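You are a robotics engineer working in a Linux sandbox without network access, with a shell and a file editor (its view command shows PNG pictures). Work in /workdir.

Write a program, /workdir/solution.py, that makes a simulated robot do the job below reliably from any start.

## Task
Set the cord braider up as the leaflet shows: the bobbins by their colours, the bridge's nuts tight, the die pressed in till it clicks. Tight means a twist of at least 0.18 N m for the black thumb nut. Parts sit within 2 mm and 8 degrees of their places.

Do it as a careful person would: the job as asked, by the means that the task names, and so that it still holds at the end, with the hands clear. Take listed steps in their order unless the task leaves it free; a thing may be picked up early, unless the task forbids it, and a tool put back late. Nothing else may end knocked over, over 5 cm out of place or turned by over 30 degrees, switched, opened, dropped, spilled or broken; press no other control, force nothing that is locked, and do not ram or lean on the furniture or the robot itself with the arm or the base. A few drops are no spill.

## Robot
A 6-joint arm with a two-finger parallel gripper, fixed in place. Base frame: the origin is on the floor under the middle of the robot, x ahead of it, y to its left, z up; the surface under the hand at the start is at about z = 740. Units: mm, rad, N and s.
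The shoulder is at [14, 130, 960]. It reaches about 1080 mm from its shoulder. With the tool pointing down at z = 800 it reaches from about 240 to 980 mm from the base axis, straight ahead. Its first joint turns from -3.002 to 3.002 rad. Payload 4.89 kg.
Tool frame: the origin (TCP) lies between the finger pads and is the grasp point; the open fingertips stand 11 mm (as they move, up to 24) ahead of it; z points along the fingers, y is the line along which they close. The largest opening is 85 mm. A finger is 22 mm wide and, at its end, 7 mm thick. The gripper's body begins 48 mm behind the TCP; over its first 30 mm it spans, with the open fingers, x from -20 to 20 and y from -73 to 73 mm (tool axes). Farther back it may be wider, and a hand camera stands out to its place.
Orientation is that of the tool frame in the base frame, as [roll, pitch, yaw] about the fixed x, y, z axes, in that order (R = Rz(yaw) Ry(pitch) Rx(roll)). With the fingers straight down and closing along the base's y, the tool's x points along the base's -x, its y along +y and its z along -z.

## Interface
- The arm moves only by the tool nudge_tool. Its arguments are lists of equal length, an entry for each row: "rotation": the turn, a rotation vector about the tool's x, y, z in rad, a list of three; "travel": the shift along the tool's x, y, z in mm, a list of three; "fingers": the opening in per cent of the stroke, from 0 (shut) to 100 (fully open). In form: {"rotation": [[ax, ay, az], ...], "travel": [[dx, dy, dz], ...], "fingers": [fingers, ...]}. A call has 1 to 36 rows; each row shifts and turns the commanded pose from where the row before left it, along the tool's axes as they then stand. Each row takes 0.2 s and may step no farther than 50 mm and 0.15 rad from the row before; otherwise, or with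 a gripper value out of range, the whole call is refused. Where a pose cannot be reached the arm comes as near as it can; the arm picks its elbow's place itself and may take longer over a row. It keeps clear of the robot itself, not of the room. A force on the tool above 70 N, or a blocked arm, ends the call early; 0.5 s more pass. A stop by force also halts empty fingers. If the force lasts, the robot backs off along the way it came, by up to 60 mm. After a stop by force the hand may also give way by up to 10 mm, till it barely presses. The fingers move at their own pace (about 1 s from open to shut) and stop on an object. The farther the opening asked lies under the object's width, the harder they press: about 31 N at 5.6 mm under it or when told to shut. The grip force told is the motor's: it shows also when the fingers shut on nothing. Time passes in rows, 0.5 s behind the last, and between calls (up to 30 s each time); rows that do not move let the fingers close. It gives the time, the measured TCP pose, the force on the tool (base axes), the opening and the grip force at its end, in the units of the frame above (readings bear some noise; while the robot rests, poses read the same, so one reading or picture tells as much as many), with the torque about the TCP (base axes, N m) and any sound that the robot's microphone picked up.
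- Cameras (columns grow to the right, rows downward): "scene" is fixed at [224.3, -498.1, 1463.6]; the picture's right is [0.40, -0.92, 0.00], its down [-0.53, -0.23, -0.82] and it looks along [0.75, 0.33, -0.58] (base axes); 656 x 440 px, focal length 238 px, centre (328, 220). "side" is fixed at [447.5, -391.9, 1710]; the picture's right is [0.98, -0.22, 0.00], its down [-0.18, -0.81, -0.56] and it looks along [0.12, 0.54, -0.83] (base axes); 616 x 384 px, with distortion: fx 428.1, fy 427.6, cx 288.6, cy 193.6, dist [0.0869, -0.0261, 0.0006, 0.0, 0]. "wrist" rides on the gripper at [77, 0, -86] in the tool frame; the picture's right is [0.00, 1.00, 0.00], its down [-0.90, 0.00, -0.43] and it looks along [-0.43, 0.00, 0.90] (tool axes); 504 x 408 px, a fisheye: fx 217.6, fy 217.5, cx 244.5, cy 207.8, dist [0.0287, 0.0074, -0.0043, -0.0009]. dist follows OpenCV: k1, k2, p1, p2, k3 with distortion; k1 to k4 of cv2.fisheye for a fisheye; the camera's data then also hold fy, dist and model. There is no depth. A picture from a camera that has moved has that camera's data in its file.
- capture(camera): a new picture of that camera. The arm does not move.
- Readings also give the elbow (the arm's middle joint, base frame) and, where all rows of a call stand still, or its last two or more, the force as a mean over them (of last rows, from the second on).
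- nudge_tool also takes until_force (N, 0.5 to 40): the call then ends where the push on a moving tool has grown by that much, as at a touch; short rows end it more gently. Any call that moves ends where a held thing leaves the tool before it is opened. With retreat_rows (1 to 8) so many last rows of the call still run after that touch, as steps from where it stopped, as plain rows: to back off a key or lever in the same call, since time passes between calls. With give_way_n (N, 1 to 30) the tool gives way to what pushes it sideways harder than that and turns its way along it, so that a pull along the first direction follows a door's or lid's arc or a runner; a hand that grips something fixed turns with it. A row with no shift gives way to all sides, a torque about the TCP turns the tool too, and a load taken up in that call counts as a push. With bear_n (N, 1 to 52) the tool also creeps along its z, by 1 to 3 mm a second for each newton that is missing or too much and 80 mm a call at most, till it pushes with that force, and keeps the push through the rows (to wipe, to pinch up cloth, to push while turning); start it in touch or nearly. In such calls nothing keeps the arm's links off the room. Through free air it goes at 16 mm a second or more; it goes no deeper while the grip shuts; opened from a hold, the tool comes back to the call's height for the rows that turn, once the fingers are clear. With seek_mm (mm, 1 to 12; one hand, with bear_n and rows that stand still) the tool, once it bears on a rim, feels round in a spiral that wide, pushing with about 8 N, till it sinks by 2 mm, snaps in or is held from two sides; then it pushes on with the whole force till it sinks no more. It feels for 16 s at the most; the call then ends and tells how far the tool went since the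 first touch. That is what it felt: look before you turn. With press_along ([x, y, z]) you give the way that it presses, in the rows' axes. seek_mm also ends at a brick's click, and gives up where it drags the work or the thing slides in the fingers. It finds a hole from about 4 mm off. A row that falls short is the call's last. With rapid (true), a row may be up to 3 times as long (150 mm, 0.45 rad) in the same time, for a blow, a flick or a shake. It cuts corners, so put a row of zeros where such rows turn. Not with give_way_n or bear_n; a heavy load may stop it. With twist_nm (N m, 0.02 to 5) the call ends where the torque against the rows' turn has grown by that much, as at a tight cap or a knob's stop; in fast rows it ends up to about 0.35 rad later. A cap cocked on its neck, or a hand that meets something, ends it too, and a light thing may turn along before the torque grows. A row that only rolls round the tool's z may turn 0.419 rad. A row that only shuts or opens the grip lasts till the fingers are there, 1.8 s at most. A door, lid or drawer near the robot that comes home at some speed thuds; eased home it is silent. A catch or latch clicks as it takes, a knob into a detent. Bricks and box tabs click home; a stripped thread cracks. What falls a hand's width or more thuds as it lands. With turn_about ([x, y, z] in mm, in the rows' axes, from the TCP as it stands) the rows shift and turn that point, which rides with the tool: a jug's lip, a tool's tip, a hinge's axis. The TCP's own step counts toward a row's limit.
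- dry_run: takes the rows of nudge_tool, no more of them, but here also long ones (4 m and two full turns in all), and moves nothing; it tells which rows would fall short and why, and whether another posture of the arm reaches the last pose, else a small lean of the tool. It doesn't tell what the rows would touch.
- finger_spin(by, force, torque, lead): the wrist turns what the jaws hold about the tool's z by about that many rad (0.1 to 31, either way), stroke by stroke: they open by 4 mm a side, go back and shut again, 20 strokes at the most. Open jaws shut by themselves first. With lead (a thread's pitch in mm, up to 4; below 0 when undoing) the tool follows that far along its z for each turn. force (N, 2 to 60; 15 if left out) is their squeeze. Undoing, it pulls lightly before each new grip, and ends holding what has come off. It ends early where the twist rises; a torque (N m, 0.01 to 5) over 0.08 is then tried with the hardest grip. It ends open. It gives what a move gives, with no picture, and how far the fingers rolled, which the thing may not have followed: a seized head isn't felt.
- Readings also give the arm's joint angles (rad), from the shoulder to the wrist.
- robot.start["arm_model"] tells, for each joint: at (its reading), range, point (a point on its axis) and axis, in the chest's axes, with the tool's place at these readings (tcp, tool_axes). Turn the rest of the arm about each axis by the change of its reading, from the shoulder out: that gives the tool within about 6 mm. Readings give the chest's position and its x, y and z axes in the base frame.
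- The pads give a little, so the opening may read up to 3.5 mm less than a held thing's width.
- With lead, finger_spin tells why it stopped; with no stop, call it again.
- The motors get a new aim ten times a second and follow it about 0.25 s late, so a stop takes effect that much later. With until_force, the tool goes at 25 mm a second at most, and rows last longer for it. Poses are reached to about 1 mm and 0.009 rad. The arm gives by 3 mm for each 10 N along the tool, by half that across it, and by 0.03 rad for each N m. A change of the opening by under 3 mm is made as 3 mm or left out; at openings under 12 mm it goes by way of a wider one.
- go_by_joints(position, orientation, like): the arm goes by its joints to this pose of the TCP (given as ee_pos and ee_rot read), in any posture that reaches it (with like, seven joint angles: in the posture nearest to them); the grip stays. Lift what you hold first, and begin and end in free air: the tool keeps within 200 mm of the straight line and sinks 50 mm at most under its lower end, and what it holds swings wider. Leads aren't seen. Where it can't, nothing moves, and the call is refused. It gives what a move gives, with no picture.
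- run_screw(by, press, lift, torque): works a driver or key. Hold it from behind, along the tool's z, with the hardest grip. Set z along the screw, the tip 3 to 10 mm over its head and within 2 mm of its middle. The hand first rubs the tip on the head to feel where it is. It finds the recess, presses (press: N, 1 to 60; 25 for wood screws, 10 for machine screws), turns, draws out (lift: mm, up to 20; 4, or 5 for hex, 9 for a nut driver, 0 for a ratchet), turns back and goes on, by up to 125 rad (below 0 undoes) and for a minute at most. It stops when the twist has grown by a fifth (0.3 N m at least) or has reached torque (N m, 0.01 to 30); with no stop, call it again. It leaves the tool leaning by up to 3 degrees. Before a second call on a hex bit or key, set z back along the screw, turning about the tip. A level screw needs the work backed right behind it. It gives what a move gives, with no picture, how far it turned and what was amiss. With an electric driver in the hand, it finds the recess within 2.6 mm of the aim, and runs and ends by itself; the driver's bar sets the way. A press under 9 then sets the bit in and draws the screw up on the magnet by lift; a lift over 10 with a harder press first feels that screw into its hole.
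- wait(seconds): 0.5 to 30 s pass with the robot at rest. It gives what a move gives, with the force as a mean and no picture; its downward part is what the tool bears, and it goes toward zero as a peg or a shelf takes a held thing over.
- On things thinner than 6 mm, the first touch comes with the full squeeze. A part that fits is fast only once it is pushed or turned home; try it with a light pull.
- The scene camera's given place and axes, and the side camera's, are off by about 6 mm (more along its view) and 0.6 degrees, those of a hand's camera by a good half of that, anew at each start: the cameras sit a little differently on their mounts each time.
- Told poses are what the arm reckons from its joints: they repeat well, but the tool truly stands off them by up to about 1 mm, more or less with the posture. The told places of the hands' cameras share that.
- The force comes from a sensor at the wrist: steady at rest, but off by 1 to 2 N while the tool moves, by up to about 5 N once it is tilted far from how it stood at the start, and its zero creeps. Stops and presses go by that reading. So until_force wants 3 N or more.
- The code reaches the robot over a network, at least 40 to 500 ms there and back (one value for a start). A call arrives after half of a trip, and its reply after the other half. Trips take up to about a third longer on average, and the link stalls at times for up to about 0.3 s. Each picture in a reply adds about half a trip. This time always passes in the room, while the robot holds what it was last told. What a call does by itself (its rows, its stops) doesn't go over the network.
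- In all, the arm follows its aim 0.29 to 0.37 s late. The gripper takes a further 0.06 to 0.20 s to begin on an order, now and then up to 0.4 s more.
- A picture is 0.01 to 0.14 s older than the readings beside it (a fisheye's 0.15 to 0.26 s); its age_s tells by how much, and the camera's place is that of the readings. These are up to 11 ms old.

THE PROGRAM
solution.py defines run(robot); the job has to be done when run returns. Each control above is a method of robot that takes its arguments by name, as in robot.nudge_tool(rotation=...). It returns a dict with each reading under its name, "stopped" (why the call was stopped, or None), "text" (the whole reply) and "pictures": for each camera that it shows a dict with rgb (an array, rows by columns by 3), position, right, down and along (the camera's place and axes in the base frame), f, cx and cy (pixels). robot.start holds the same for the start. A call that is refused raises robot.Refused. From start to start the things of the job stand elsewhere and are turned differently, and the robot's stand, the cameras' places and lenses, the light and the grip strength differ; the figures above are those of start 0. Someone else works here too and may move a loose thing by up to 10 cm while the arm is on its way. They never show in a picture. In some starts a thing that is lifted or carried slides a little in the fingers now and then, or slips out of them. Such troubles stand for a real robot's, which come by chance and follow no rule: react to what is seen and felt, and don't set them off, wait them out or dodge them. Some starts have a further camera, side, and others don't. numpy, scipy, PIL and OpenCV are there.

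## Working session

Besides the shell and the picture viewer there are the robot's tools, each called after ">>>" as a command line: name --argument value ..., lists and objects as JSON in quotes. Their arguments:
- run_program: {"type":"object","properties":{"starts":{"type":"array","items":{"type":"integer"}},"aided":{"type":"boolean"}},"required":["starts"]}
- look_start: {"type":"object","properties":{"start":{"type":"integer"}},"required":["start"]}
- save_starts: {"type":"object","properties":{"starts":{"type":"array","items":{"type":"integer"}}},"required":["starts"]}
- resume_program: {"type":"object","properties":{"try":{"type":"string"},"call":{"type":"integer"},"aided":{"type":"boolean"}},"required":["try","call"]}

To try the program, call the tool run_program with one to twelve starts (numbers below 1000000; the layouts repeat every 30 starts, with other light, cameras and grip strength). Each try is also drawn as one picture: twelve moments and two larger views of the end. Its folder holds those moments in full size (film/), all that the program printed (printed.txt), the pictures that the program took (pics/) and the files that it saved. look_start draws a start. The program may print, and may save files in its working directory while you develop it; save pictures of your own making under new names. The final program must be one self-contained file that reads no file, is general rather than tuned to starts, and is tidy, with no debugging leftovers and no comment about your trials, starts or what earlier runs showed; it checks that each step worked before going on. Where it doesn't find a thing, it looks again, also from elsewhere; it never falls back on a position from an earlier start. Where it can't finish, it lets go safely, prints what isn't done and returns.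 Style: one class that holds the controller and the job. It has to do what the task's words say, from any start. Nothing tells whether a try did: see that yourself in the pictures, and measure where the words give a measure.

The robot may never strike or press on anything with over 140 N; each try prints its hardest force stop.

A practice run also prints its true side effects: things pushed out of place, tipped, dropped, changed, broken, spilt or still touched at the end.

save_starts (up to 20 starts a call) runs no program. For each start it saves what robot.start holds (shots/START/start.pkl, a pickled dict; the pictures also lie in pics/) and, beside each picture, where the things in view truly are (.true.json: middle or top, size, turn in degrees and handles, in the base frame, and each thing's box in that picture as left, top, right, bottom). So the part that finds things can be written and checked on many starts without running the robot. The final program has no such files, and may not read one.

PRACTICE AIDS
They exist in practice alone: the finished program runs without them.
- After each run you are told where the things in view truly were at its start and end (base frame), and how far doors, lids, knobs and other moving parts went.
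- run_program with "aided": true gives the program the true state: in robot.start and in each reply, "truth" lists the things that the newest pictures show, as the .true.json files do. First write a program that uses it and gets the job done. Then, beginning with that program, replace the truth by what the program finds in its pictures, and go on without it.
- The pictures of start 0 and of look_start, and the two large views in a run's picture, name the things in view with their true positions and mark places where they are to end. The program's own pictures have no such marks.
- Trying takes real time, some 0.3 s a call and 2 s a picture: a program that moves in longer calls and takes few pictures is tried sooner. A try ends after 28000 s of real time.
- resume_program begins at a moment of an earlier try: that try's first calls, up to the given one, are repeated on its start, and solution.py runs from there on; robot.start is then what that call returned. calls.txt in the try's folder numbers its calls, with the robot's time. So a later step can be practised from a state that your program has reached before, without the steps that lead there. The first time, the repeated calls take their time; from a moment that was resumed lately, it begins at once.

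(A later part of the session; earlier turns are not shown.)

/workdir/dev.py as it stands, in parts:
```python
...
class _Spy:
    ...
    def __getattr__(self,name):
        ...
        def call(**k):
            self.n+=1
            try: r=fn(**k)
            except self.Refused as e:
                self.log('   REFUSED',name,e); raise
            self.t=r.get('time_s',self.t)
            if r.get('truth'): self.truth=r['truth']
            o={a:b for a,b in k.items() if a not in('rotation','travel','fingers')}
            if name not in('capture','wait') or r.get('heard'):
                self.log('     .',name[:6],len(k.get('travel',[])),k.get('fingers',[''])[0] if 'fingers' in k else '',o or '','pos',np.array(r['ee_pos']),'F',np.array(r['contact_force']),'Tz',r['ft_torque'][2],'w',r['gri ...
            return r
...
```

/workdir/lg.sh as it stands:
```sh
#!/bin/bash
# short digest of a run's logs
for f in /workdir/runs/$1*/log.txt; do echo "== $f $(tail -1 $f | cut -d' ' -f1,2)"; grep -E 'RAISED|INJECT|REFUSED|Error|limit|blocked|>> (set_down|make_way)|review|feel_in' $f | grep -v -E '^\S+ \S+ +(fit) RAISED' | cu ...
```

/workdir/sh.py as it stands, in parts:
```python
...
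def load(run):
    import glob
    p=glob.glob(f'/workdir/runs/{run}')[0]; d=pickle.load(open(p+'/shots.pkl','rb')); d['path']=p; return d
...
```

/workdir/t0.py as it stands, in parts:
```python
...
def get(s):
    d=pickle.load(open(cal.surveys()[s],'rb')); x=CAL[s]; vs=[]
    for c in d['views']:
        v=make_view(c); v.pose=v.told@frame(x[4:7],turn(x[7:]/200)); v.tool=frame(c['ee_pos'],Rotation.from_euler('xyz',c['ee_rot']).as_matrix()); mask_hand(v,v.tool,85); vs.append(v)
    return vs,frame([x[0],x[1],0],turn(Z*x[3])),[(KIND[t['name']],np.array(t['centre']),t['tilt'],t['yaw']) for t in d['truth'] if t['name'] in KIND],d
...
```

>>> run_program --starts '[49,58,32,39,45,53,35,46]' --aided true

```text
start 49: the program ran to its end; ended at 1133 s after 446 calls; force stops 0; side effects: none; picture: runs/026_start49/film.png
truly, at the start (base frame, mm): scarlet bobbin middle [816.0, 250.0, 755.0], turned 3.0 degrees; ivory bobbin middle [741.0, 382.0, 776.0], turned -175.0 degrees; navy bobbin middle [1013.0, 370.0, 768.0], turned -57.0 degrees; lemon bobbin middle [960.0, 249.0, 755.0], turned -43.0 degrees; ivory bobbin middle [980.0, 312.0, 755.0], turned -92.0 degrees; scarlet bobbin middle [846.0, 369.0, 776.0], turned -92.0 degrees; lemon bobbin middle [796.0, 419.0, 766.0], turned 171.0 degrees; navy bobbin middle [751.0, 228.0, 770.0], turned 164.0 degrees; die bridge middle [818.0, -118.0, 762.0], turned 0.0 degrees; black thumb nut middle [597.0, -172.0, 747.0], turned 141.0 degrees; black thumb nut middle [818.0, -241.0, 747.0], turned 5.0 degrees; braiding die middle [902.0, -228.0, 749.0], turned -127.0 degrees; brass bush middle [703.0, -305.0, 754.0], turned -90.0 degrees; brass bush middle [703.0, -360.0, 754.0], turned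 -90.0 degrees; pinion spindle middle [813.0, -305.0, 775.0], turned -90.0 degrees; brass bush middle [703.0, -415.0, 754.0], turned -90.0 degrees
truly, at the end (base frame, mm): scarlet bobbin middle [846.0, 7.0, 820.0], turned 161.0 degrees; ivory bobbin middle [790.0, 144.0, 820.0], turned 180.0 degrees; navy bobbin middle [886.0, 104.0, 820.0], turned -14.0 degrees; lemon bobbin middle [847.0, 144.0, 820.0], turned 81.0 degrees; ivory bobbin middle [886.0, 47.0, 820.0], turned -50.0 degrees; scarlet bobbin middle [749.0, 103.0, 820.0], turned -97.0 degrees; lemon bobbin middle [750.0, 47.0, 820.0], turned -71.0 degrees; navy bobbin middle [790.0, 7.0, 820.0], turned 166.0 degrees; die bridge middle [817.0, 75.0, 894.0], turned 90.0 degrees; black thumb nut middle [818.0, 195.0, 905.0], turned 28.0 degrees; black thumb nut middle [818.0, -45.0, 905.0], turned -19.0 degrees; braiding die middle [817.0, 75.0, 900.0], turned -123.0 degrees; braider leaflet middle [1082.0, 58.0, 873.0], turned -92.0 degrees; bobbin board middle [812.0, 338.0, 751.0], turned -92.0 degrees; bridge board middle [818.0, -145.0, 749.0], turned -90.0 degrees
The braider is set up.
calls 446 time 1132.7

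start 58: the program ran to its end; ended at 1026 s after 374 calls; force stops 0; side effects: none; picture: runs/026_start58/film.png
truly, at the start (base frame, mm): scarlet bobbin middle [671.0, 247.0, 768.0], turned -124.0 degrees; ivory bobbin middle [601.0, 433.0, 768.0], turned -49.0 degrees; navy bobbin middle [1051.0, 364.0, 768.0], turned -166.0 degrees; lemon bobbin middle [859.0, 326.0, 768.0], turned -75.0 degrees; ivory bobbin middle [928.0, 338.0, 771.0], turned -135.0 degrees; scarlet bobbin middle [989.0, 479.0, 768.0], turned 20.0 degrees; lemon bobbin middle [764.0, 441.0, 776.0], turned 124.0 degrees; navy bobbin middle [612.0, 278.0, 768.0], turned 90.0 degrees; die bridge middle [818.0, -18.0, 762.0], turned 0.0 degrees; black thumb nut middle [697.0, -104.0, 749.0], turned 93.0 degrees; black thumb nut middle [828.0, -118.0, 747.0], turned 140.0 degrees; braiding die middle [900.0, -107.0, 749.0], turned -40.0 degrees
truly, at the end (base frame, mm): scarlet bobbin middle [750.0, 204.0, 820.0], turned -124.0 degrees; ivory bobbin middle [789.0, 244.0, 820.0], turned -54.0 degrees; navy bobbin middle [886.0, 203.0, 820.0], turned -116.0 degrees; lemon bobbin middle [846.0, 244.0, 820.0], turned -75.0 degrees; ivory bobbin middle [886.0, 146.0, 820.0], turned -134.0 degrees; scarlet bobbin middle [846.0, 107.0, 820.0], turned 19.0 degrees; lemon bobbin middle [750.0, 147.0, 820.0], turned 108.0 degrees; navy bobbin middle [790.0, 107.0, 820.0], turned 96.0 degrees; die bridge middle [819.0, 175.0, 894.0], turned 90.0 degrees; black thumb nut middle [818.0, 295.0, 905.0], turned 57.0 degrees; black thumb nut middle [818.0, 55.0, 905.0], turned 108.0 degrees; braiding die middle [819.0, 175.0, 900.0], turned -40.0 degrees; bobbin board middle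 [816.0, 415.0, 751.0], turned -90.0 degrees; bridge board middle [818.0, -45.0, 749.0], turned -90.0 degrees; braider leaflet middle [1086.0, 51.0, 873.0], turned -90.0 degrees
The braider is set up.
calls 374 time 1025.3

start 32: the program ran to its end; ended at 1098 s after 453 calls; force stops 0; side effects: none; picture: runs/026_start32/film.png
truly, at the start (base frame, mm): scarlet bobbin middle [787.0, -393.0, 768.0], turned -99.0 degrees; ivory bobbin middle [788.0, -227.0, 776.0], turned -135.0 degrees; navy bobbin middle [989.0, -446.0, 768.0], turned -75.0 degrees; lemon bobbin middle [835.0, -364.0, 776.0], turned -135.0 degrees; ivory bobbin middle [899.0, -428.0, 776.0], turned 132.0 degrees; scarlet bobbin middle [923.0, -282.0, 755.0], turned -49.0 degrees; lemon bobbin middle [876.0, -228.0, 755.0], turned -36.0 degrees; navy bobbin middle [631.0, -203.0, 768.0], turned -133.0 degrees; die bridge middle [530.0, -626.0, 762.0], turned -45.0 degrees; black thumb nut middle [277.0, -526.0, 747.0], turned 150.0 degrees; black thumb nut middle [433.0, -648.0, 751.0], turned 179.0 degrees; braiding die middle [550.0, -803.0, 749.0], turned 129.0 degrees
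truly, at the end (base frame, mm): scarlet bobbin middle [639.0, -422.0, 820.0], turned -94.0 degrees; ivory bobbin middle [695.0, -558.0, 820.0], turned -125.0 degrees; navy bobbin middle [599.0, -518.0, 820.0], turned -128.0 degrees; lemon bobbin middle [735.0, -462.0, 820.0], turned -165.0 degrees; ivory bobbin middle [695.0, -422.0, 820.0], turned 147.0 degrees; scarlet bobbin middle [638.0, -559.0, 820.0], turned -51.0 degrees; lemon bobbin middle [599.0, -462.0, 820.0], turned 114.0 degrees; navy bobbin middle [735.0, -519.0, 820.0], turned -128.0 degrees; die bridge middle [667.0, -490.0, 894.0], turned -135.0 degrees; black thumb nut middle [752.0, -405.0, 905.0], turned 122.0 degrees; black thumb nut middle [582.0, -575.0, 905.0], turned 145.0 degrees; braiding die middle [667.0, -490.0, 900.0], turned 128.0 degrees; bobbin board middle [835.0, -319.0, 751.0], turned -135.0 degrees; braider leaflet middle [854.0, -679.0, 873.0], turned -134.0 degrees; bridge board middle [511.0, -646.0, 749.0], turned -135.0 degrees
Trying again: the nut part is not in the fingers
The braider is set up.
calls 453 time 1098.2

start 39: the program ran to its end; ended at 971 s after 341 calls; force stops 0; side effects: none; picture: runs/026_start39/film.png
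truly, at the start (base frame, mm): scarlet bobbin middle [760.0, 416.0, 776.0], turned -89.0 degrees; ivory bobbin middle [690.0, 441.0, 776.0], turned -112.0 degrees; navy bobbin middle [972.0, 475.0, 768.0], turned 69.0 degrees; lemon bobbin middle [878.0, 329.0, 770.0], turned -54.0 degrees; ivory bobbin middle [955.0, 425.0, 755.0], turned -87.0 degrees; scarlet bobbin middle [844.0, 499.0, 776.0], turned 9.0 degrees; lemon bobbin middle [758.0, 480.0, 776.0], turned -89.0 degrees; navy bobbin middle [655.0, 169.0, 768.0], turned -123.0 degrees; die bridge middle [818.0, -18.0, 762.0], turned 0.0 degrees; black thumb nut middle [743.0, -71.0, 755.0], turned -69.0 degrees; black thumb nut middle [814.0, -121.0, 747.0], turned 54.0 degrees; braiding die middle [944.0, -123.0, 749.0], turned 91.0 degrees
truly, at the end (base frame, mm): scarlet bobbin middle [749.0, 203.0, 820.0], turned -94.0 degrees; ivory bobbin middle [789.0, 243.0, 820.0], turned -112.0 degrees; navy bobbin middle [790.0, 106.0, 820.0], turned 42.0 degrees; lemon bobbin middle [749.0, 147.0, 820.0], turned -47.0 degrees; ivory bobbin middle [886.0, 146.0, 820.0], turned -67.0 degrees; scarlet bobbin middle [846.0, 107.0, 820.0], turned 11.0 degrees; lemon bobbin middle [846.0, 244.0, 820.0], turned -89.0 degrees; navy bobbin middle [886.0, 203.0, 820.0], turned -148.0 degrees; die bridge middle [818.0, 174.0, 894.0], turned 90.0 degrees; black thumb nut middle [818.0, 55.0, 905.0], turned -97.0 degrees; black thumb nut middle [818.0, 295.0, 905.0], turned 37.0 degrees; braiding die middle [818.0, 174.0, 900.0], turned 97.0 degrees; braider leaflet middle [1089.0, 149.0, 873.0], turned -89.0 degrees; bobbin board middle [791.0, 448.0, 751.0], turned -89.0 degrees; bridge board middle [818.0, -45.0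, 749.0], turned -90.0 degrees
The braider is set up.
calls 341 time 970.9

start 45: the program ran to its end; ended at 899 s after 306 calls; force stops 0; side effects: none; picture: runs/026_start45/film.png
truly, at the start (base frame, mm): scarlet bobbin middle [212.0, 754.0, 776.0], turned -45.0 degrees; ivory bobbin middle [115.0, 633.0, 768.0], turned 72.0 degrees; navy bobbin middle [213.0, 921.0, 755.0], turned 45.0 degrees; lemon bobbin middle [286.0, 825.0, 776.0], turned 53.0 degrees; ivory bobbin middle [271.0, 947.0, 768.0], turned -52.0 degrees; scarlet bobbin middle [213.0, 845.0, 776.0], turned -45.0 degrees; lemon bobbin middle [159.0, 888.0, 768.0], turned -26.0 degrees; navy bobbin middle [245.0, 514.0, 768.0], turned 16.0 degrees; die bridge middle [522.0, 476.0, 762.0], turned 27.0 degrees; black thumb nut middle [478.0, 400.0, 755.0], turned 51.0 degrees; black thumb nut middle [544.0, 427.0, 755.0], turned 24.0 degrees; braiding die middle [598.0, 452.0, 760.0], turned -63.0 degrees; bridge board middle [535.0, 452.0, 749.0], turned -63.0 degrees; pinion spindle middle [649.0, 359.0, 775.0], turned -45.0 degrees; brass bush middle [571.0, 281.0, 754.0], turned -45.0 degrees; pinion spindle middle [688.0, 320.0, 775.0], turned -45.0 degrees
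truly, at the end (base frame, mm): scarlet bobbin middle [316.0, 603.0, 820.0], turned -45.0 degrees; ivory bobbin middle [315.0, 660.0, 820.0], turned 47.0 degrees; navy bobbin middle [412.0, 563.0, 820.0], turned 145.0 degrees; lemon bobbin middle [356.0, 700.0, 820.0], turned 38.0 degrees; ivory bobbin middle [452.0, 660.0, 820.0], turned -47.0 degrees; scarlet bobbin middle [452.0, 603.0, 820.0], turned -80.0 degrees; lemon bobbin middle [356.0, 563.0, 820.0], turned -72.0 degrees; navy bobbin middle [412.0, 700.0, 820.0], turned 11.0 degrees; die bridge middle [385.0, 631.0, 894.0], turned -45.0 degrees; black thumb nut middle [469.0, 547.0, 905.0], turned 23.0 degrees; black thumb nut middle [299.0, 716.0, 905.0], turned -2.0 degrees; braiding die middle [385.0, 631.0, 900.0], turned -66.0 degrees; braider leaflet middle [577.0, 783.0, 873.0], turned -46.0 degrees; bobbin board middle [212.0, 799.0, 751.0], turned -45.0 degrees; bridge board middle [535.0, 452.0, 749.0], turned -63.0 degrees
The braider is set up.
calls 306 time 898.6

start 53: the program ran to its end; ended at 899 s after 331 calls; force stops 0; side effects: none; picture: runs/026_start53/film.png
truly, at the start (base frame, mm): scarlet bobbin middle [649.0, 271.0, 776.0], turned -59.0 degrees; ivory bobbin middle [593.0, 356.0, 776.0], turned 49.0 degrees; navy bobbin middle [761.0, 401.0, 755.0], turned 0.0 degrees; lemon bobbin middle [730.0, 291.0, 776.0], turned 112.0 degrees; ivory bobbin middle [794.0, 217.0, 768.0], turned 102.0 degrees; scarlet bobbin middle [698.0, 347.0, 776.0], turned -90.0 degrees; lemon bobbin middle [682.0, 408.0, 768.0], turned -61.0 degrees; navy bobbin middle [476.0, 153.0, 768.0], turned 159.0 degrees; die bridge middle [669.0, -108.0, 762.0], turned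 -3.0 degrees; black thumb nut middle [517.0, -173.0, 750.0], turned 157.0 degrees; black thumb nut middle [611.0, -163.0, 755.0], turned 132.0 degrees; braiding die middle [768.0, -222.0, 749.0], turned -8.0 degrees
truly, at the end (base frame, mm): scarlet bobbin middle [600.0, 103.0, 820.0], turned -59.0 degrees; ivory bobbin middle [737.0, 46.0, 820.0], turned 54.0 degrees; navy bobbin middle [640.0, 7.0, 820.0], turned 176.0 degrees; lemon bobbin middle [696.0, 143.0, 820.0], turned 101.0 degrees; ivory bobbin middle [640.0, 143.0, 820.0], turned 102.0 degrees; scarlet bobbin middle [696.0, 6.0, 820.0], turned -56.0 degrees; lemon bobbin middle [599.0, 46.0, 820.0], turned -101.0 degrees; navy bobbin middle [736.0, 103.0, 820.0], turned 133.0 degrees; die bridge middle [668.0, 75.0, 894.0], turned -90.0 degrees; black thumb nut middle [668.0, 195.0, 905.0], turned 138.0 degrees; black thumb nut middle [668.0, -45.0, 905.0], turned 105.0 degrees; braiding die middle [668.0, 75.0, 900.0], turned -12.0 degrees; bobbin board middle [665.0, 315.0, 751.0], turned -90.0 degrees; braider leaflet middle [929.0, 18.0, 873.0], turned -90.0 degrees; bridge board middle [668.0, -135.0, 749.0], turned -93.0 degrees
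The braider is set up.
calls 331 time 899.0

start 35: the program ran to its end; ended at 969 s after 390 calls; force stops 0; side effects: none; picture: runs/026_start35/film.png
truly, at the start (base frame, mm): scarlet bobbin middle [76.0, 703.0, 776.0], turned -176.0 degrees; ivory bobbin middle [-10.0, 682.0, 768.0], turned 132.0 degrees; navy bobbin middle [188.0, 891.0, 776.0], turned -45.0 degrees; lemon bobbin middle [134.0, 810.0, 776.0], turned 152.0 degrees; ivory bobbin middle [232.0, 867.0, 776.0], turned -70.0 degrees; scarlet bobbin middle [44.0, 824.0, 755.0], turned -135.0 degrees; lemon bobbin middle [-11.0, 781.0, 768.0], turned 148.0 degrees; navy bobbin middle [78.0, 455.0, 768.0], turned 30.0 degrees; die bridge middle [397.0, 412.0, 762.0], turned 55.0 degrees; black thumb nut middle [368.0, 263.0, 755.0], turned 148.0 degrees; black thumb nut middle [427.0, 309.0, 752.0], turned 127.0 degrees; braiding die middle [495.0, 475.0, 757.0], turned -36.0 degrees
truly, at the end (base frame, mm): scarlet bobbin middle [245.0, 603.0, 820.0], turned 179.0 degrees; ivory bobbin middle [381.0, 660.0, 820.0], turned 132.0 degrees; navy bobbin middle [341.0, 563.0, 820.0], turned 95.0 degrees; lemon bobbin middle [285.0, 700.0, 820.0], turned 137.0 degrees; ivory bobbin middle [245.0, 659.0, 820.0], turned -75.0 degrees; scarlet bobbin middle [382.0, 603.0, 820.0], turned -35.0 degrees; lemon bobbin middle [285.0, 563.0, 820.0], turned 103.0 degrees; navy bobbin middle [342.0, 700.0, 820.0], turned 25.0 degrees; die bridge middle [313.0, 631.0, 894.0], turned 135.0 degrees; black thumb nut middle [228.0, 716.0, 905.0], turned 115.0 degrees; black thumb nut middle [398.0, 547.0, 905.0], turned 102.0 degrees; braiding die middle [313.0, 631.0, 900.0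], turned -36.0 degrees; bobbin board middle [142.0, 799.0, 751.0], turned -45.0 degrees; braider leaflet middle [462.0, 843.0, 873.0], turned -47.0 degrees; bridge board middle [419.0, 397.0, 749.0], turned -35.0 degrees
Trying again: the navy part is not in the fingers
The braider is set up.
calls 390 time 968.7

start 46: the program ran to its end; ended at 995 s after 358 calls; force stops 0; side effects: none; picture: runs/026_start46/film.png
truly, at the start (base frame, mm): scarlet bobbin middle [623.0, 105.0, 768.0], turned -65.0 degrees; ivory bobbin middle [646.0, 339.0, 776.0], turned 2.0 degrees; navy bobbin middle [866.0, 361.0, 776.0], turned -92.0 degrees; lemon bobbin middle [832.0, 244.0, 755.0], turned 178.0 degrees; ivory bobbin middle [901.0, 167.0, 768.0], turned 55.0 degrees; scarlet bobbin middle [795.0, 388.0, 776.0], turned -12.0 degrees; lemon bobbin middle [772.0, 290.0, 776.0], turned 16.0 degrees; navy bobbin middle [527.0, 128.0, 768.0], turned 92.0 degrees; die bridge middle [676.0, -114.0, 762.0], turned 7.0 degrees; black thumb nut middle [632.0, -247.0, 747.0], turned -147.0 degrees; black thumb nut middle [638.0, -169.0, 755.0], turned 63.0 degrees; braiding die middle [784.0, -186.0, 749.0], turned -100.0 degrees; brass bush middle [653.0, -305.0, 754.0], turned -90.0 degrees; bridge board middle [679.0, -141.0, 749.0], turned -83.0 degrees; pinion spindle middle [763.0, -305.0, 775.0], turned -90.0 degrees; brass bush middle [653.0, -360.0, 754.0], turned -90.0 degrees
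truly, at the end (base frame, mm): scarlet bobbin middle [700.0, 104.0, 820.0], turned -65.0 degrees; ivory bobbin middle [836.0, 47.0, 820.0], turned 3.0 degrees; navy bobbin middle [836.0, 103.0, 820.0], turned -117.0 degrees; lemon bobbin middle [700.0, 47.0, 820.0], turned 5.0 degrees; ivory bobbin middle [740.0, 143.0, 820.0], turned 64.0 degrees; scarlet bobbin middle [796.0, 7.0, 820.0], turned -22.0 degrees; lemon bobbin middle [796.0, 143.0, 820.0], turned -24.0 degrees; navy bobbin middle [740.0, 7.0, 820.0], turned 87.0 degrees; die bridge middle [768.0, 75.0, 894.0], turned 90.0 degrees; black thumb nut middle [768.0, 195.0, 905.0], turned -176.0 degrees; black thumb nut middle [768.0, -45.0, 905.0], turned 34.0 degrees; braiding die middle [768.0, 75.0, 900.0], turned -90.0 degrees; braider leaflet middle [1035.0, 92.0, 873.0], turned -90.0 degrees; bobbin board middle [767.0, 332.0, 751.0], turned -92.0 degrees; bridge board middle [679.0, -141.0, 749.0], turned -83.0 degrees
The braider is set up.
calls 358 time 994.1
```

```bash
cd /workdir && ./lg.sh 026; grep -h 'finger' runs/026_start4[69]/log.txt | cut -c1-420
```

```text
== /workdir/runs/026_start32/log.txt [453 1098s]
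[59 105s]   >> set_down (0.00)
[135 228s]   >> set_down (0.00)
[230 407s]   feel_in -> 0.01   cpu0
[244 427s]   review 8 8 ['scarlet0.80', 'scarlet0.81', 'ivory0.73', 'ivory0.69', 'navy0.76', 'navy0.74', 'lemon0.83', 'lemon0.80']
[283 493s]   >> set_down (0.00)
[307 533s]   pick RAISED the nut part is not in the fingers 
[408 1029s]   >> set_down (0.00)
[453 1098s]   review 12 12 ['scarlet0.79', 'scarlet0.77', 'ivory0.71', 'ivory0.70', 'navy0.71', 'navy0.72', 'lemon0.73', 'lemon0.79', 'bridge0.59', 'n
== /workdir/runs/026_start35/log.txt [390 969s]
[60 105s]   >> set_down (0.00)
[136 229s]   hover RAISED the navy part is not in the fingers 
[246 416s]   review 8 8 ['scarlet0.75', 'scarlet0.76', 'ivory0.66', 'ivory0.63', 'navy0.71', 'navy0.69', 'lemon0.82', 'lemon0.73']
[283 475s]   >> set_down (0.00)
[390 969s]   review 12 12 ['scarlet0.74', 'scarlet0.74', 'ivory0.64', 'ivory0.64', 'navy0.68', 'navy0.68', 'lemon0.70', 'lemon0.73', 'bridge0.57', 'nu
== /workdir/runs/026_start39/log.txt [341 971s]
[40 98s]   feel_in -> -2.00   cpu0
[59 155s]   feel_in -> -1.36   cpu0
[99 222s]   >> set_down (0.00)
[223 439s]   review 8 8 ['scarlet0.78', 'scarlet0.77', 'ivory0.70', 'ivory0.62', 'navy0.72', 'navy0.70', 'lemon0.81', 'lemon0.76']
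[341 971s]   review 12 12 ['scarlet0.77', 'scarlet0.72', 'ivory0.68', 'ivory0.63', 'navy0.68', 'navy0.70', 'lemon0.70', 'lemon0.76', 'bridge0.57', 'nu
== /workdir/runs/026_start45/log.txt [306 899s]
[138 277s]   feel_in -> 1.31   cpu0
[187 363s]   review 8 8 ['scarlet0.77', 'scarlet0.82', 'ivory0.68', 'ivory0.66', 'navy0.74', 'navy0.74', 'lemon0.84', 'lemon0.78']
[306 899s]   review 12 12 ['scarlet0.76', 'scarlet0.79', 'ivory0.69', 'ivory0.64', 'navy0.69', 'navy0.73', 'lemon0.72', 'lemon0.78', 'bridge0.57', 'nu
== /workdir/runs/026_start46/log.txt [358 994s]
[126 239s]   feel_in -> -0.27   cpu0
[166 314s]   >> set_down (90.00)
[210 400s]   review 8 8 ['scarlet0.78', 'scarlet0.78', 'ivory0.69', 'ivory0.63', 'navy0.72', 'navy0.71', 'lemon0.81', 'lemon0.78']
[254 481s]   feel_in -> 0.06   cpu0
[312 913s]   >> set_down (0.00)
[358 994s]   review 12 12 ['scarlet0.77', 'scarlet0.73', 'ivory0.68', 'ivory0.67', 'navy0.67', 'navy0.69', 'lemon0.68', 'lemon0.77', 'bridge0.56', 'nu
== /workdir/runs/026_start49/log.txt [446 1133s]
[60 115s]   >> set_down (90.00)
[85 159s]   >> set_down (0.00)
[155 279s]   >> set_down (0.00)
[255 451s]   >> set_down (0.00)
[287 519s]   feel_in -> -0.56   cpu0
[315 578s]   feel_in -> -0.82   cpu0
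[329 596s]   review 8 8 ['scarlet0.77', 'scarlet0.76', 'ivory0.71', 'ivory0.65', 'navy0.76', 'navy0.71', 'lemon0.81', 'lemon0.75']
[446 1133s]   review 12 12 ['scarlet0.77', 'scarlet0.74', 'ivory0.70', 'ivory0.67', 'navy0.71', 'navy0.69', 'lemon0.72', 'lemon0.75', 'bridge0.57', 'n
== /workdir/runs/026_start53/log.txt [331 899s]
[137 253s]   feel_in -> 1.96   cpu0
[186 332s]   review 8 8 ['scarlet0.79', 'scarlet0.78', 'ivory0.69', 'ivory0.69', 'navy0.74', 'navy0.72', 'lemon0.82', 'lemon0.76']
[255 613s]   >> set_down (0.00)
[331 899s]   review 12 12 ['scarlet0.78', 'scarlet0.73', 'ivory0.70', 'ivory0.66', 'navy0.68', 'navy0.72', 'lemon0.70', 'lemon0.78', 'bridge0.56', 'nu
== /workdir/runs/026_start58/log.txt [374 1025s]
[50 91s]   >> set_down (0.00)
[208 377s]   review 8 8 ['scarlet0.83', 'scarlet0.82', 'ivory0.72', 'ivory0.68', 'navy0.79', 'navy0.77', 'lemon0.87', 'lemon0.82']
[274 664s]   >> set_down (0.00)
[329 931s]   >> set_down (0.00)
[359 1003s]   feel_in -> 0.76   cpu0
[374 1025s]   review 12 12 ['scarlet0.83', 'scarlet0.80', 'ivory0.72', 'ivory0.68', 'navy0.74', 'navy0.74', 'lemon0.75', 'lemon0.82', 'bridge0.58', 'n
[258 550s]      . finger 0  {'by': 31, 'lead': 1, 'torque': 0.25, 'force': 15} pos [768.2 -44.5 925.9] F [ 0.  -0.1  0.2] Tz 0.03 w 38.8 q6 2.667   {'fingers rolled': 15.708, 'strokes': 6}
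[259 615s]      . finger 0  {'by': 31, 'lead': 1, 'torque': 0.25, 'force': 15} pos [768.  -44.3 925.1] F [-0.4  0.4  0.1] Tz 0.02 w 38.8 q6 2.656   {'fingers rolled': 15.708, 'strokes': 6}
[260 651s]      . finger 0  {'by': 31, 'lead': 1, 'torque': 0.25, 'force': 15} pos [768.3 -44.3 925.3] F [-1.  -0.6 -0.3] Tz 0.04 w 39.5 q6 -0.045 the twist at the wrist rose to the torque asked for  {'fingers rolled': 4.381, 'strokes': 4}
[290 770s]      . finger 0  {'by': 31, 'lead': 1, 'torque': 0.25, 'force': 15} pos [767.5 195.4 927. ] F [-0.1  0.3 -0.1] Tz 0.02 w 38.8 q6 2.677   {'fingers rolled': 15.533, 'strokes': 6}
[291 834s]      . finger 0  {'by': 31, 'lead': 1, 'torque': 0.25, 'force': 15} pos [767.5 195.6 926. ] F [-0.1  0.1 -0.2] Tz 0.01 w 38.8 q6 2.67   {'fingers rolled': 15.708, 'strokes': 6}
[292 872s]      . finger 0  {'by': 31, 'lead': 1, 'torque': 0.25, 'force': 15} pos [767.9 195.4 924.5] F [-1.   0.1  0.2] Tz 0.03 w 39.5 q6 1.316 the twist at the wrist rose to the torque asked for  {'fingers rolled': 5.288, 'strokes': 4}
[374 744s]      . finger 0  {'by': 31, 'lead': 1, 'torque': 0.25, 'force': 15} pos [818.2 -45.  926.6] F [ 0.8  0.9 -0.2] Tz -0.01 w 38.0 q6 2.649   {'fingers rolled': 15.533, 'strokes': 6}
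[375 810s]      . finger 0  {'by': 31, 'lead': 1, 'torque': 0.25, 'force': 15} pos [818.4 -44.9 924.9] F [0.5 0.3 0.6] Tz 0.0 w 38.3 q6 2.648   {'fingers rolled': 15.708, 'strokes': 6}
[376 848s]      . finger 0  {'by': 31, 'lead': 1, 'torque': 0.25, 'force': 15} pos [817.9 -44.8 924.4] F [ 0.3  0.2 -0.3] Tz 0.0 w 38.3 q6 0.864 the twist at the wrist rose to the torque asked for  {'fingers rolled': 5.271, 'strokes': 4}
[405 962s]      . finger 0  {'by': 31, 'lead': 1, 'torque': 0.25, 'force': 15} pos [817.5 194.9 926.4] F [0.1 0.7 0.3] Tz 0.01 w 38.0 q6 2.704   {'fingers rolled': 15.708, 'strokes': 6}
[406 1028s]      . finger 0  {'by': 31, 'lead': 1, 'torque': 0.25, 'force': 15} pos [817.7 195.  922.7] F [0.7 0.1 0.4] Tz 0.02 w 38.0 q6 2.7   {'fingers rolled': 15.708, 'strokes': 6}
[407 1066s]      . finger 0  {'by': 31, 'lead': 1, 'torque': 0.25, 'force': 15} pos [817.8 195.4 921.9] F [0.1 0.6 0.9] Tz 0.0 w 38.0 q6 1.431 the twist at the wrist rose to the torque asked for  {'fingers rolled': 5.271, 'strokes': 4}
```

```bash
cd /workdir && grep -h 'finger 0' runs/*/log.txt | sed -E 's/.*q6 [-0-9.]+ //; s/\{.fingers rolled.*//' | sort | uniq -c; grep -l -i 'finger_spin' runs/*/calls.txt | head -3; grep -h -i -E 'grip_force|grip force' runs/*/printed.txt | head -3; python - <<'EOF'
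import pickle,glob
for f in sorted(glob.glob('/workdir/shots/*/start.pkl'))[:2]:
    d=pickle.load(open(f,'rb')); print(d.keys()); print(d['text'][:600])
EOF
grep -n 'finger 0' runs/026_start45/log.txt | cut -c1-60
```

```text
     74   
      1   time_s: 1015.5 | ee_pos: [718.4, 245.4, 925.2] | ee_rot: [-3.129, 0.012, 0.719] | contact_force: [-0.3, 0.1, 0.5] | mean force: [-0.46, -0.02, 0.38] | ft_torque: [-0.02, -0.06, 0.03] | gripper_width: 38.4 | grip_force: 0.1 | joint angles: [0.164, 0.574, 0.0, 1.384, 1.941, 1.567, 2.587] | elbow: [287.0, 45.0, 1317.1] | chest position: [-0.0, 0.1, 960.0] | chest axes: [[1.0, 0.0, 0.0], [0.0, 1.0, 0.0], [0.0, 0.0, 1.0]] | f
      1   time_s: 486.5 | ee_pos: [467.1, 475.9, 925.5] | ee_rot: [3.112, -0.019, 1.131] | contact_force: [1.1, -0.5, -0.7] | mean force: [0.89, -0.45, -0.72] | ft_torque: [0.04, 0.14, 0.02] | gripper_width: 38.5 | grip_force: 0.1 | joint angles: [0.654, 0.391, 0.0, 1.684, 2.105, 1.59, 2.665] | elbow: [184.0, 104.0, 1353.0] | chest position: [-0.1, -0.0, 959.9] | chest axes: [[1.0, 0.0, 0.0], [0.0, 1.0, 0.0], [0.0, 0.0, 1.0]] | fi
      1   time_s: 549.5 | ee_pos: [467.3, 475.7, 922.6] | ee_rot: [3.117, -0.007, 1.129] | contact_force: [1.6, -0.6, -0.4] | mean force: [1.45, -0.47, -0.53] | ft_torque: [0.07, 0.23, -0.01] | gripper_width: 38.1 | grip_force: 0.1 | joint angles: [0.654, 0.398, 0.0, 1.676, 2.091, 1.588, 2.665] | elbow: [186.8, 106.1, 1352.1] | chest position: [-0.1, -0.0, 959.9] | chest axes: [[1.0, 0.0, 0.0], [0.0, 1.0, 0.0], [0.0, 0.0, 1.0]] | 
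      1   time_s: 602.3 | ee_pos: [510.8, -574.5, 930.3] | ee_rot: [3.133, 0.006, -0.562] | contact_force: [0.7, -0.5, 0.6] | mean force: [0.7, -0.48, 0.52] | ft_torque: [0.04, 0.11, 0.02] | gripper_width: 38.5 | grip_force: 0.0 | joint angles: [-1.087, 0.627, 0.0, 1.288, 1.915, 1.581, 2.616] | elbow: [182.0, -216.8, 1303.9] | chest position: [0.2, 0.0, 959.7] | chest axes: [[1.0, 0.0, 0.0], [0.0, 1.0, 0.0], [0.0, 0.0, 1.0]] | fin
      1   time_s: 664.1 | ee_pos: [511.0, -574.8, 928.5] | ee_rot: [-3.136, 0.016, -0.573] | contact_force: [0.4, -0.3, 0.3] | mean force: [0.5, -0.34, 0.32] | ft_torque: [0.01, 0.07, 0.01] | gripper_width: 38.5 | grip_force: 0.0 | joint angles: [-1.089, 0.635, 0.0, 1.272, 1.894, 1.574, 2.625] | elbow: [183.1, -220.0, 1302.0] | chest position: [0.2, 0.0, 959.7] | chest axes: [[1.0, 0.0, 0.0], [0.0, 1.0, 0.0], [0.0, 0.0, 1.0]] | fi
      1   time_s: 682.0 | ee_pos: [298.3, 645.7, 926.9] | ee_rot: [-3.138, -0.011, 1.456] | contact_force: [1.7, -0.7, -0.4] | mean force: [1.46, -0.74, -0.31] | ft_torque: [0.09, 0.25, 0.02] | gripper_width: 38.5 | grip_force: 0.1 | joint angles: [1.019, 0.529, 0.0, 1.459, 1.997, 1.564, 2.705] | elbow: [166.1, 186.1, 1326.8] | chest position: [-0.1, -0.0, 959.9] | chest axes: [[1.0, 0.0, 0.0], [0.0, 1.0, 0.0], [0.0, 0.0, 1.0]] | 
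      1   time_s: 744.7 | ee_pos: [297.9, 645.4, 925.2] | ee_rot: [3.131, -0.007, 1.456] | contact_force: [1.5, -0.4, 0.0] | mean force: [1.52, -0.41, 0.06] | ft_torque: [0.04, 0.22, 0.01] | gripper_width: 38.5 | grip_force: 0.0 | joint angles: [1.025, 0.531, 0.0, 1.463, 2.004, 1.578, 2.71] | elbow: [165.8, 187.1, 1327.0] | chest position: [-0.1, -0.0, 959.9] | chest axes: [[1.0, 0.0, 0.0], [0.0, 1.0, 0.0], [0.0, 0.0, 1.0]] | fing
      1   time_s: 772.0 | ee_pos: [717.8, 5.3, 931.5] | ee_rot: [-3.135, -0.018, 0.316] | contact_force: [-0.5, 0.3, 0.4] | mean force: [-0.3, 0.34, 0.44] | ft_torque: [-0.04, -0.08, 0.01] | gripper_width: 39.3 | grip_force: 0.1 | joint angles: [-0.202, 0.456, 0.0, 1.562, 2.028, 1.557, 2.623] | elbow: [245.1, -30.9, 1342.0] | chest position: [-0.0, 0.1, 960.0] | chest axes: [[1.0, 0.0, 0.0], [0.0, 1.0, 0.0], [0.0, 0.0, 1.0]] | fin
      1   time_s: 786.0 | ee_pos: [680.7, -405.1, 931.6] | ee_rot: [3.133, -0.011, -0.339] | contact_force: [0.6, -0.6, 0.0] | mean force: [0.42, -0.57, 0.03] | ft_torque: [0.09, 0.13, 0.01] | gripper_width: 38.7 | grip_force: 0.1 | joint angles: [-0.759, 0.644, 0.0, 1.258, 1.916, 1.574, 2.721] | elbow: [249.9, -171.1, 1300.0] | chest position: [0.2, 0.0, 959.7] | chest axes: [[1.0, 0.0, 0.0], [0.0, 1.0, 0.0], [0.0, 0.0, 1.0]] | f
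      1   time_s: 835.3 | ee_pos: [717.7, 5.4, 928.6] | ee_rot: [3.14, -0.016, 0.319] | contact_force: [-0.5, 0.3, 0.4] | mean force: [-0.37, 0.32, 0.31] | ft_torque: [-0.04, -0.07, 0.01] | gripper_width: 38.4 | grip_force: 0.0 | joint angles: [-0.199, 0.457, 0.0, 1.567, 2.04, 1.564, 2.623] | elbow: [245.0, -30.1, 1341.0] | chest position: [-0.0, 0.1, 960.0] | chest axes: [[1.0, 0.0, 0.0], [0.0, 1.0, 0.0], [0.0, 0.0, 1.0]] | finge
      1   time_s: 849.0 | ee_pos: [681.3, -405.2, 929.6] | ee_rot: [3.127, -0.005, -0.335] | contact_force: [0.2, -0.1, -0.1] | mean force: [0.26, -0.25, 0.13] | ft_torque: [0.01, 0.06, 0.04] | gripper_width: 38.7 | grip_force: 0.1 | joint angles: [-0.756, 0.649, 0.0, 1.253, 1.913, 1.583, 2.721] | elbow: [252.0, -171.2, 1299.1] | chest position: [0.2, 0.0, 959.7] | chest axes: [[1.0, 0.0, 0.0], [0.0, 1.0, 0.0], [0.0, 0.0, 1.0]] | 
      1   time_s: 952.9 | ee_pos: [718.2, 245.6, 928.6] | ee_rot: [3.141, 0.011, 0.721] | contact_force: [0.1, 0.1, 0.1] | mean force: [-0.03, -0.04, 0.19] | ft_torque: [-0.02, -0.01, 0.02] | gripper_width: 39.3 | grip_force: 0.0 | joint angles: [0.168, 0.567, 0.0, 1.386, 1.944, 1.576, 2.587] | elbow: [284.2, 45.1, 1317.9] | chest position: [-0.0, 0.1, 960.0] | chest axes: [[1.0, 0.0, 0.0], [0.0, 1.0, 0.0], [0.0, 0.0, 1.0]] | fing
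      1 the grip shut on nothing  
     37 the twist at the wrist rose to the torque asked for  
      1 the twist at the wrist rose to the torque asked for  time_s: 1051.8 | ee_pos: [718.2, 245.3, 924.7] | ee_rot: [-3.129, -0.007, 2.117] | contact_force: [-0.7, 0.3, 0.4] | mean force: [-0.62, 0.37, 0.55] | ft_torque: [-0.04, -0.11, 0.02] | gripper_width: 38.4 | grip_force: 0.0 | joint angles: [0.164, 0.572, 0.0, 1.389, 1.948, 1.569, 1.189] | elbow: [286.0, 44.9, 1316.9] | chest position: [-0.0, 0.1, 960.0] | chest axes: [[1.0, 0.0, 0.0], [0.0, 1.0, 0.0], [0.0, 0.0, 1.0]] | f
      1 the twist at the wrist rose to the torque asked for  time_s: 584.9 | ee_pos: [467.5, 476.1, 922.2] | ee_rot: [-3.122, 0.018, -2.119] | contact_force: [1.5, -0.7, -0.4] | mean force: [1.55, -0.69, -0.44] | ft_torque: [0.1, 0.2, 0.0] | gripper_width: 38.5 | grip_force: 0.1 | joint angles: [0.651, 0.398, 0.0, 1.679, 2.1, 1.581, -0.37] | elbow: [186.1, 105.0, 1352.1] | chest position: [-0.1, -0.0, 959.9] | chest axes: [[1.0, 0.0, 0.0], [0.0, 1.0, 0.0], [0.0, 0.0, 1.0]] | finge
      1 the twist at the wrist rose to the torque asked for  time_s: 698.4 | ee_pos: [511.3, -574.9, 928.3] | ee_rot: [-3.133, -0.014, 1.913] | contact_force: [0.7, -0.2, 0.2] | mean force: [0.58, -0.23, 0.15] | ft_torque: [0.02, 0.11, 0.01] | gripper_width: 38.5 | grip_force: 0.0 | joint angles: [-1.087, 0.637, 0.0, 1.272, 1.894, 1.578, 0.141] | elbow: [184.2, -220.1, 1302.1] | chest position: [0.2, 0.0, 959.7] | chest axes: [[1.0, 0.0, 0.0], [0.0, 1.0, 0.0], [0.0, 0.0, 1.0]] | f
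      1 the twist at the wrist rose to the torque asked for  time_s: 781.5 | ee_pos: [298.0, 645.5, 924.0] | ee_rot: [-3.14, 0.012, -2.941] | contact_force: [1.8, -0.6, 0.0] | mean force: [1.8, -0.67, 0.05] | ft_torque: [0.09, 0.24, 0.0] | gripper_width: 38.5 | grip_force: 0.1 | joint angles: [1.025, 0.534, 0.0, 1.459, 2.0, 1.581, 0.824] | elbow: [165.8, 187.9, 1326.0] | chest position: [-0.1, -0.0, 959.9] | chest axes: [[1.0, 0.0, 0.0], [0.0, 1.0, 0.0], [0.0, 0.0, 1.0]] | fingers
      1 the twist at the wrist rose to the torque asked for  time_s: 860.4 | ee_pos: [717.7, 5.3, 928.4] | ee_rot: [3.126, -0.005, 1.428] | contact_force: [-0.5, 0.3, 0.1] | mean force: [-0.36, 0.26, 0.24] | ft_torque: [-0.03, -0.08, 0.01] | gripper_width: 38.4 | grip_force: 0.1 | joint angles: [-0.199, 0.457, 0.0, 1.569, 2.042, 1.566, 1.515] | elbow: [245.0, -30.1, 1341.0] | chest position: [-0.0, 0.1, 960.0] | chest axes: [[1.0, 0.0, 0.0], [0.0, 1.0, 0.0], [0.0, 0.0, 1.0]] | fin
      1 the twist at the wrist rose to the torque asked for  time_s: 885.0 | ee_pos: [680.9, -404.6, 929.0] | ee_rot: [3.136, 0.014, 1.192] | contact_force: [0.2, 0.0, 0.1] | mean force: [0.29, -0.26, -0.03] | ft_torque: [0.0, 0.05, 0.03] | gripper_width: 38.5 | grip_force: 0.1 | joint angles: [-0.756, 0.649, 0.0, 1.257, 1.915, 1.581, 1.194] | elbow: [252.0, -171.2, 1299.1] | chest position: [0.2, 0.0, 959.7] | chest axes: [[1.0, 0.0, 0.0], [0.0, 1.0, 0.0], [0.0, 0.0, 1.0]] | fing
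runs/011_start0/calls.txt
runs/013_start0/calls.txt
runs/018_start0/calls.txt
grip_force: 0.1
still {} [547.3 249.9 899.9] F [-0.5, -0.3, 0.1] w 51.2 t 3.0 stop None mean force: [-0.16, -0.08, 0.07] | ft_torque: [0.03, -0.07, 0.01] | grip_force: 0.1
still {} [547.3 249.9 899.9] F [0.0, 0.1, 0.1] w 51.2 t 4.0 stop None mean force: [-0.15, -0.05, 0.07] | ft_torque: [-0.01, -0.01, 0.02] | grip_force: 0.1
dict_keys(['stopped', 'text', 'time_s', 'ee_pos', 'ee_rot', 'contact_force', 'ft_torque', 'gripper_width', 'grip_force', 'joint angles', 'elbow', 'chest position', 'chest axes', 'pictures', 'arm_model'])
time_s: 0.0
ee_pos: [371.3, 251.5, 1121.2]
ee_rot: [3.142, 0.0, -3.141]
contact_force: [0.0, 0.0, 0.0]
ft_torque: [0.0, 0.0, 0.0]
gripper_width: 85.2
grip_force: 0.1
joint angles: [0.339, -0.274, 0.0, 1.859, 1.585, 1.571, 0.339]
elbow: [-51.0, -30.9, 1368.8]
chest position: [-0.0, 0.1, 960.0]
chest axes: [[1.0, 0.0, 0.0], [0.0, 1.0, 0.0], [0.0, 0.0, 1.0]]
dict_keys(['stopped', 'text', 'time_s', 'ee_pos', 'ee_rot', 'contact_force', 'ft_torque', 'gripper_width', 'grip_force', 'joint angles', 'elbow', 'chest position', 'chest axes', 'pictures', 'arm_model'])
time_s: 0.0
ee_pos: [169.2, 557.5, 1123.2]
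ee_rot: [-3.142, 0.0, 3.142]
contact_force: [0.0, 0.0, 0.0]
ft_torque: [0.0, 0.0, 0.0]
gripper_width: 85.2
grip_force: 0.1
joint angles: [1.14, 0.143, 0.0, 1.468, 1.611, 1.571, 1.14]
elbow: [79.0, 58.1, 1381.0]
chest position: [-0.1, -0.2, 959.9]
chest axes: [[1.0, 0.0, 0.0], [0.0, 1.0, 0.0], [0.0, 0.0, 1.0]]
249:[234 510s]      . finger 0  {'by': 31, 'lead': 1, 'torqu
250:[235 574s]      . finger 0  {'by': 31, 'lead': 1, 'torqu
251:[236 600s]      . finger 0  {'by': 31, 'lead': 1, 'torqu
280:[265 720s]      . finger 0  {'by': 31, 'lead': 1, 'torqu
281:[266 784s]      . finger 0  {'by': 31, 'lead': 1, 'torqu
282:[267 820s]      . finger 0  {'by': 31, 'lead': 1, 'torqu
```

```bash
cd /workdir && sed -i "s/'w',r\['gripper_width'\],'q6'/'w',r['gripper_width'],'g',r['grip_force'],'q6'/" dev.py && cat > solution.py <<'EOF'
def run(robot):
    def nut(r): return [(t['centre'][2],t['yaw']) for t in robot.capture(camera='scene').get('truth',[]) if 'nut' in t['name']]
    print(nut(robot.start))
    for tq in (.25,.3,.35,.5):
        r=robot.finger_spin(by=6,lead=1,torque=tq,force=15)
        print(tq,r['stopped'],r.get('fingers rolled'),r.get('strokes'),r.get('heard'),r['ee_pos'],nut(r))
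    r=robot.nudge_tool(rotation=[[0,0,0]],travel=[[0,0,0]],fingers=[0]); print(r['grip_force'],r['gripper_width'],r['joint angles'][-1])
    for i in range(10):
        r=robot.nudge_tool(rotation=[[0,0,-.02]],travel=[[0,0,0]],fingers=[0]); print(r['ft_torque'][2],end=' ')
    print(nut(r))
EOF
```

```text
(no output)
```

>>> resume_program --try "026_start45" --call 236 --aided true

```text
start 45: the program ran to its end; ended at 688 s after 21 calls; force stops 0; side effects: br nut0 is still touched; picture: runs/027_start45/film.png
truly, at the start (base frame, mm): scarlet bobbin middle [212.0, 754.0, 776.0], turned -45.0 degrees; ivory bobbin middle [115.0, 633.0, 768.0], turned 72.0 degrees; navy bobbin middle [213.0, 921.0, 755.0], turned 45.0 degrees; lemon bobbin middle [286.0, 825.0, 776.0], turned 53.0 degrees; ivory bobbin middle [271.0, 947.0, 768.0], turned -52.0 degrees; scarlet bobbin middle [213.0, 845.0, 776.0], turned -45.0 degrees; lemon bobbin middle [159.0, 888.0, 768.0], turned -26.0 degrees; navy bobbin middle [245.0, 514.0, 768.0], turned 16.0 degrees; die bridge middle [522.0, 476.0, 762.0], turned 27.0 degrees; black thumb nut middle [478.0, 400.0, 755.0], turned 51.0 degrees; black thumb nut middle [544.0, 427.0, 755.0], turned 24.0 degrees; braiding die middle [598.0, 452.0, 760.0], turned -63.0 degrees; bridge board middle [535.0, 452.0, 749.0], turned -63.0 degrees; pinion spindle middle [649.0, 359.0, 775.0], turned -45.0 degrees; brass bush middle [571.0, 281.0, 754.0], turned -45.0 degrees; pinion spindle middle [688.0, 320.0, 775.0], turned -45.0 degrees
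truly, at the end (base frame, mm): scarlet bobbin middle [316.0, 603.0, 820.0], turned -45.0 degrees; ivory bobbin middle [315.0, 660.0, 820.0], turned 47.0 degrees; navy bobbin middle [412.0, 563.0, 820.0], turned 145.0 degrees; lemon bobbin middle [356.0, 700.0, 820.0], turned 38.0 degrees; ivory bobbin middle [452.0, 660.0, 820.0], turned -47.0 degrees; scarlet bobbin middle [452.0, 603.0, 820.0], turned -80.0 degrees; lemon bobbin middle [356.0, 563.0, 820.0], turned -72.0 degrees; navy bobbin middle [412.0, 700.0, 820.0], turned 11.0 degrees; die bridge middle [385.0, 631.0, 894.0], turned -45.0 degrees; black thumb nut middle [469.0, 547.0, 905.0], turned 11.0 degrees; black thumb nut middle [544.0, 427.0, 755.0], turned 24.0 degrees; braiding die middle [598.0, 452.0, 760.0], turned -63.0 degrees; bridge board middle [535.0, 452.0, 749.0], turned -63.0 degrees; braider leaflet middle [577.0, 783.0, 873.0], turned -46.0 degrees; pinion spindle middle [649.0, 359.0, 775.0], turned -45.0 degrees; brass bush middle [571.0, 281.0, 754.0], turned -45.0 degrees
[(905.0, 23.0), (755.0, 24.0)]
0.25 the twist at the wrist rose to the torque asked for 0.0 2 None [469.3, 546.6, 924.4] [(905.0, 21.0), (755.0, 24.0)]
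0.3 the twist at the wrist rose to the torque asked for 0.0 2 None [469.2, 546.6, 924.4] [(905.0, 14.0), (755.0, 24.0)]
0.35 the twist at the wrist rose to the torque asked for 0.0 2 None [469.2, 546.5, 924.4] [(905.0, 12.0), (755.0, 24.0)]
0.5 None 6.004 3 None [469.1, 547.2, 924.5] [(905.0, 9.0), (755.0, 24.0)]
23.3 25.9 1.557
-0.22 -0.22 -0.22 -0.21 -0.15 -0.2 -0.15 -0.2 -0.22 -0.27 [(905.0, 11.0), (755.0, 24.0)]
```

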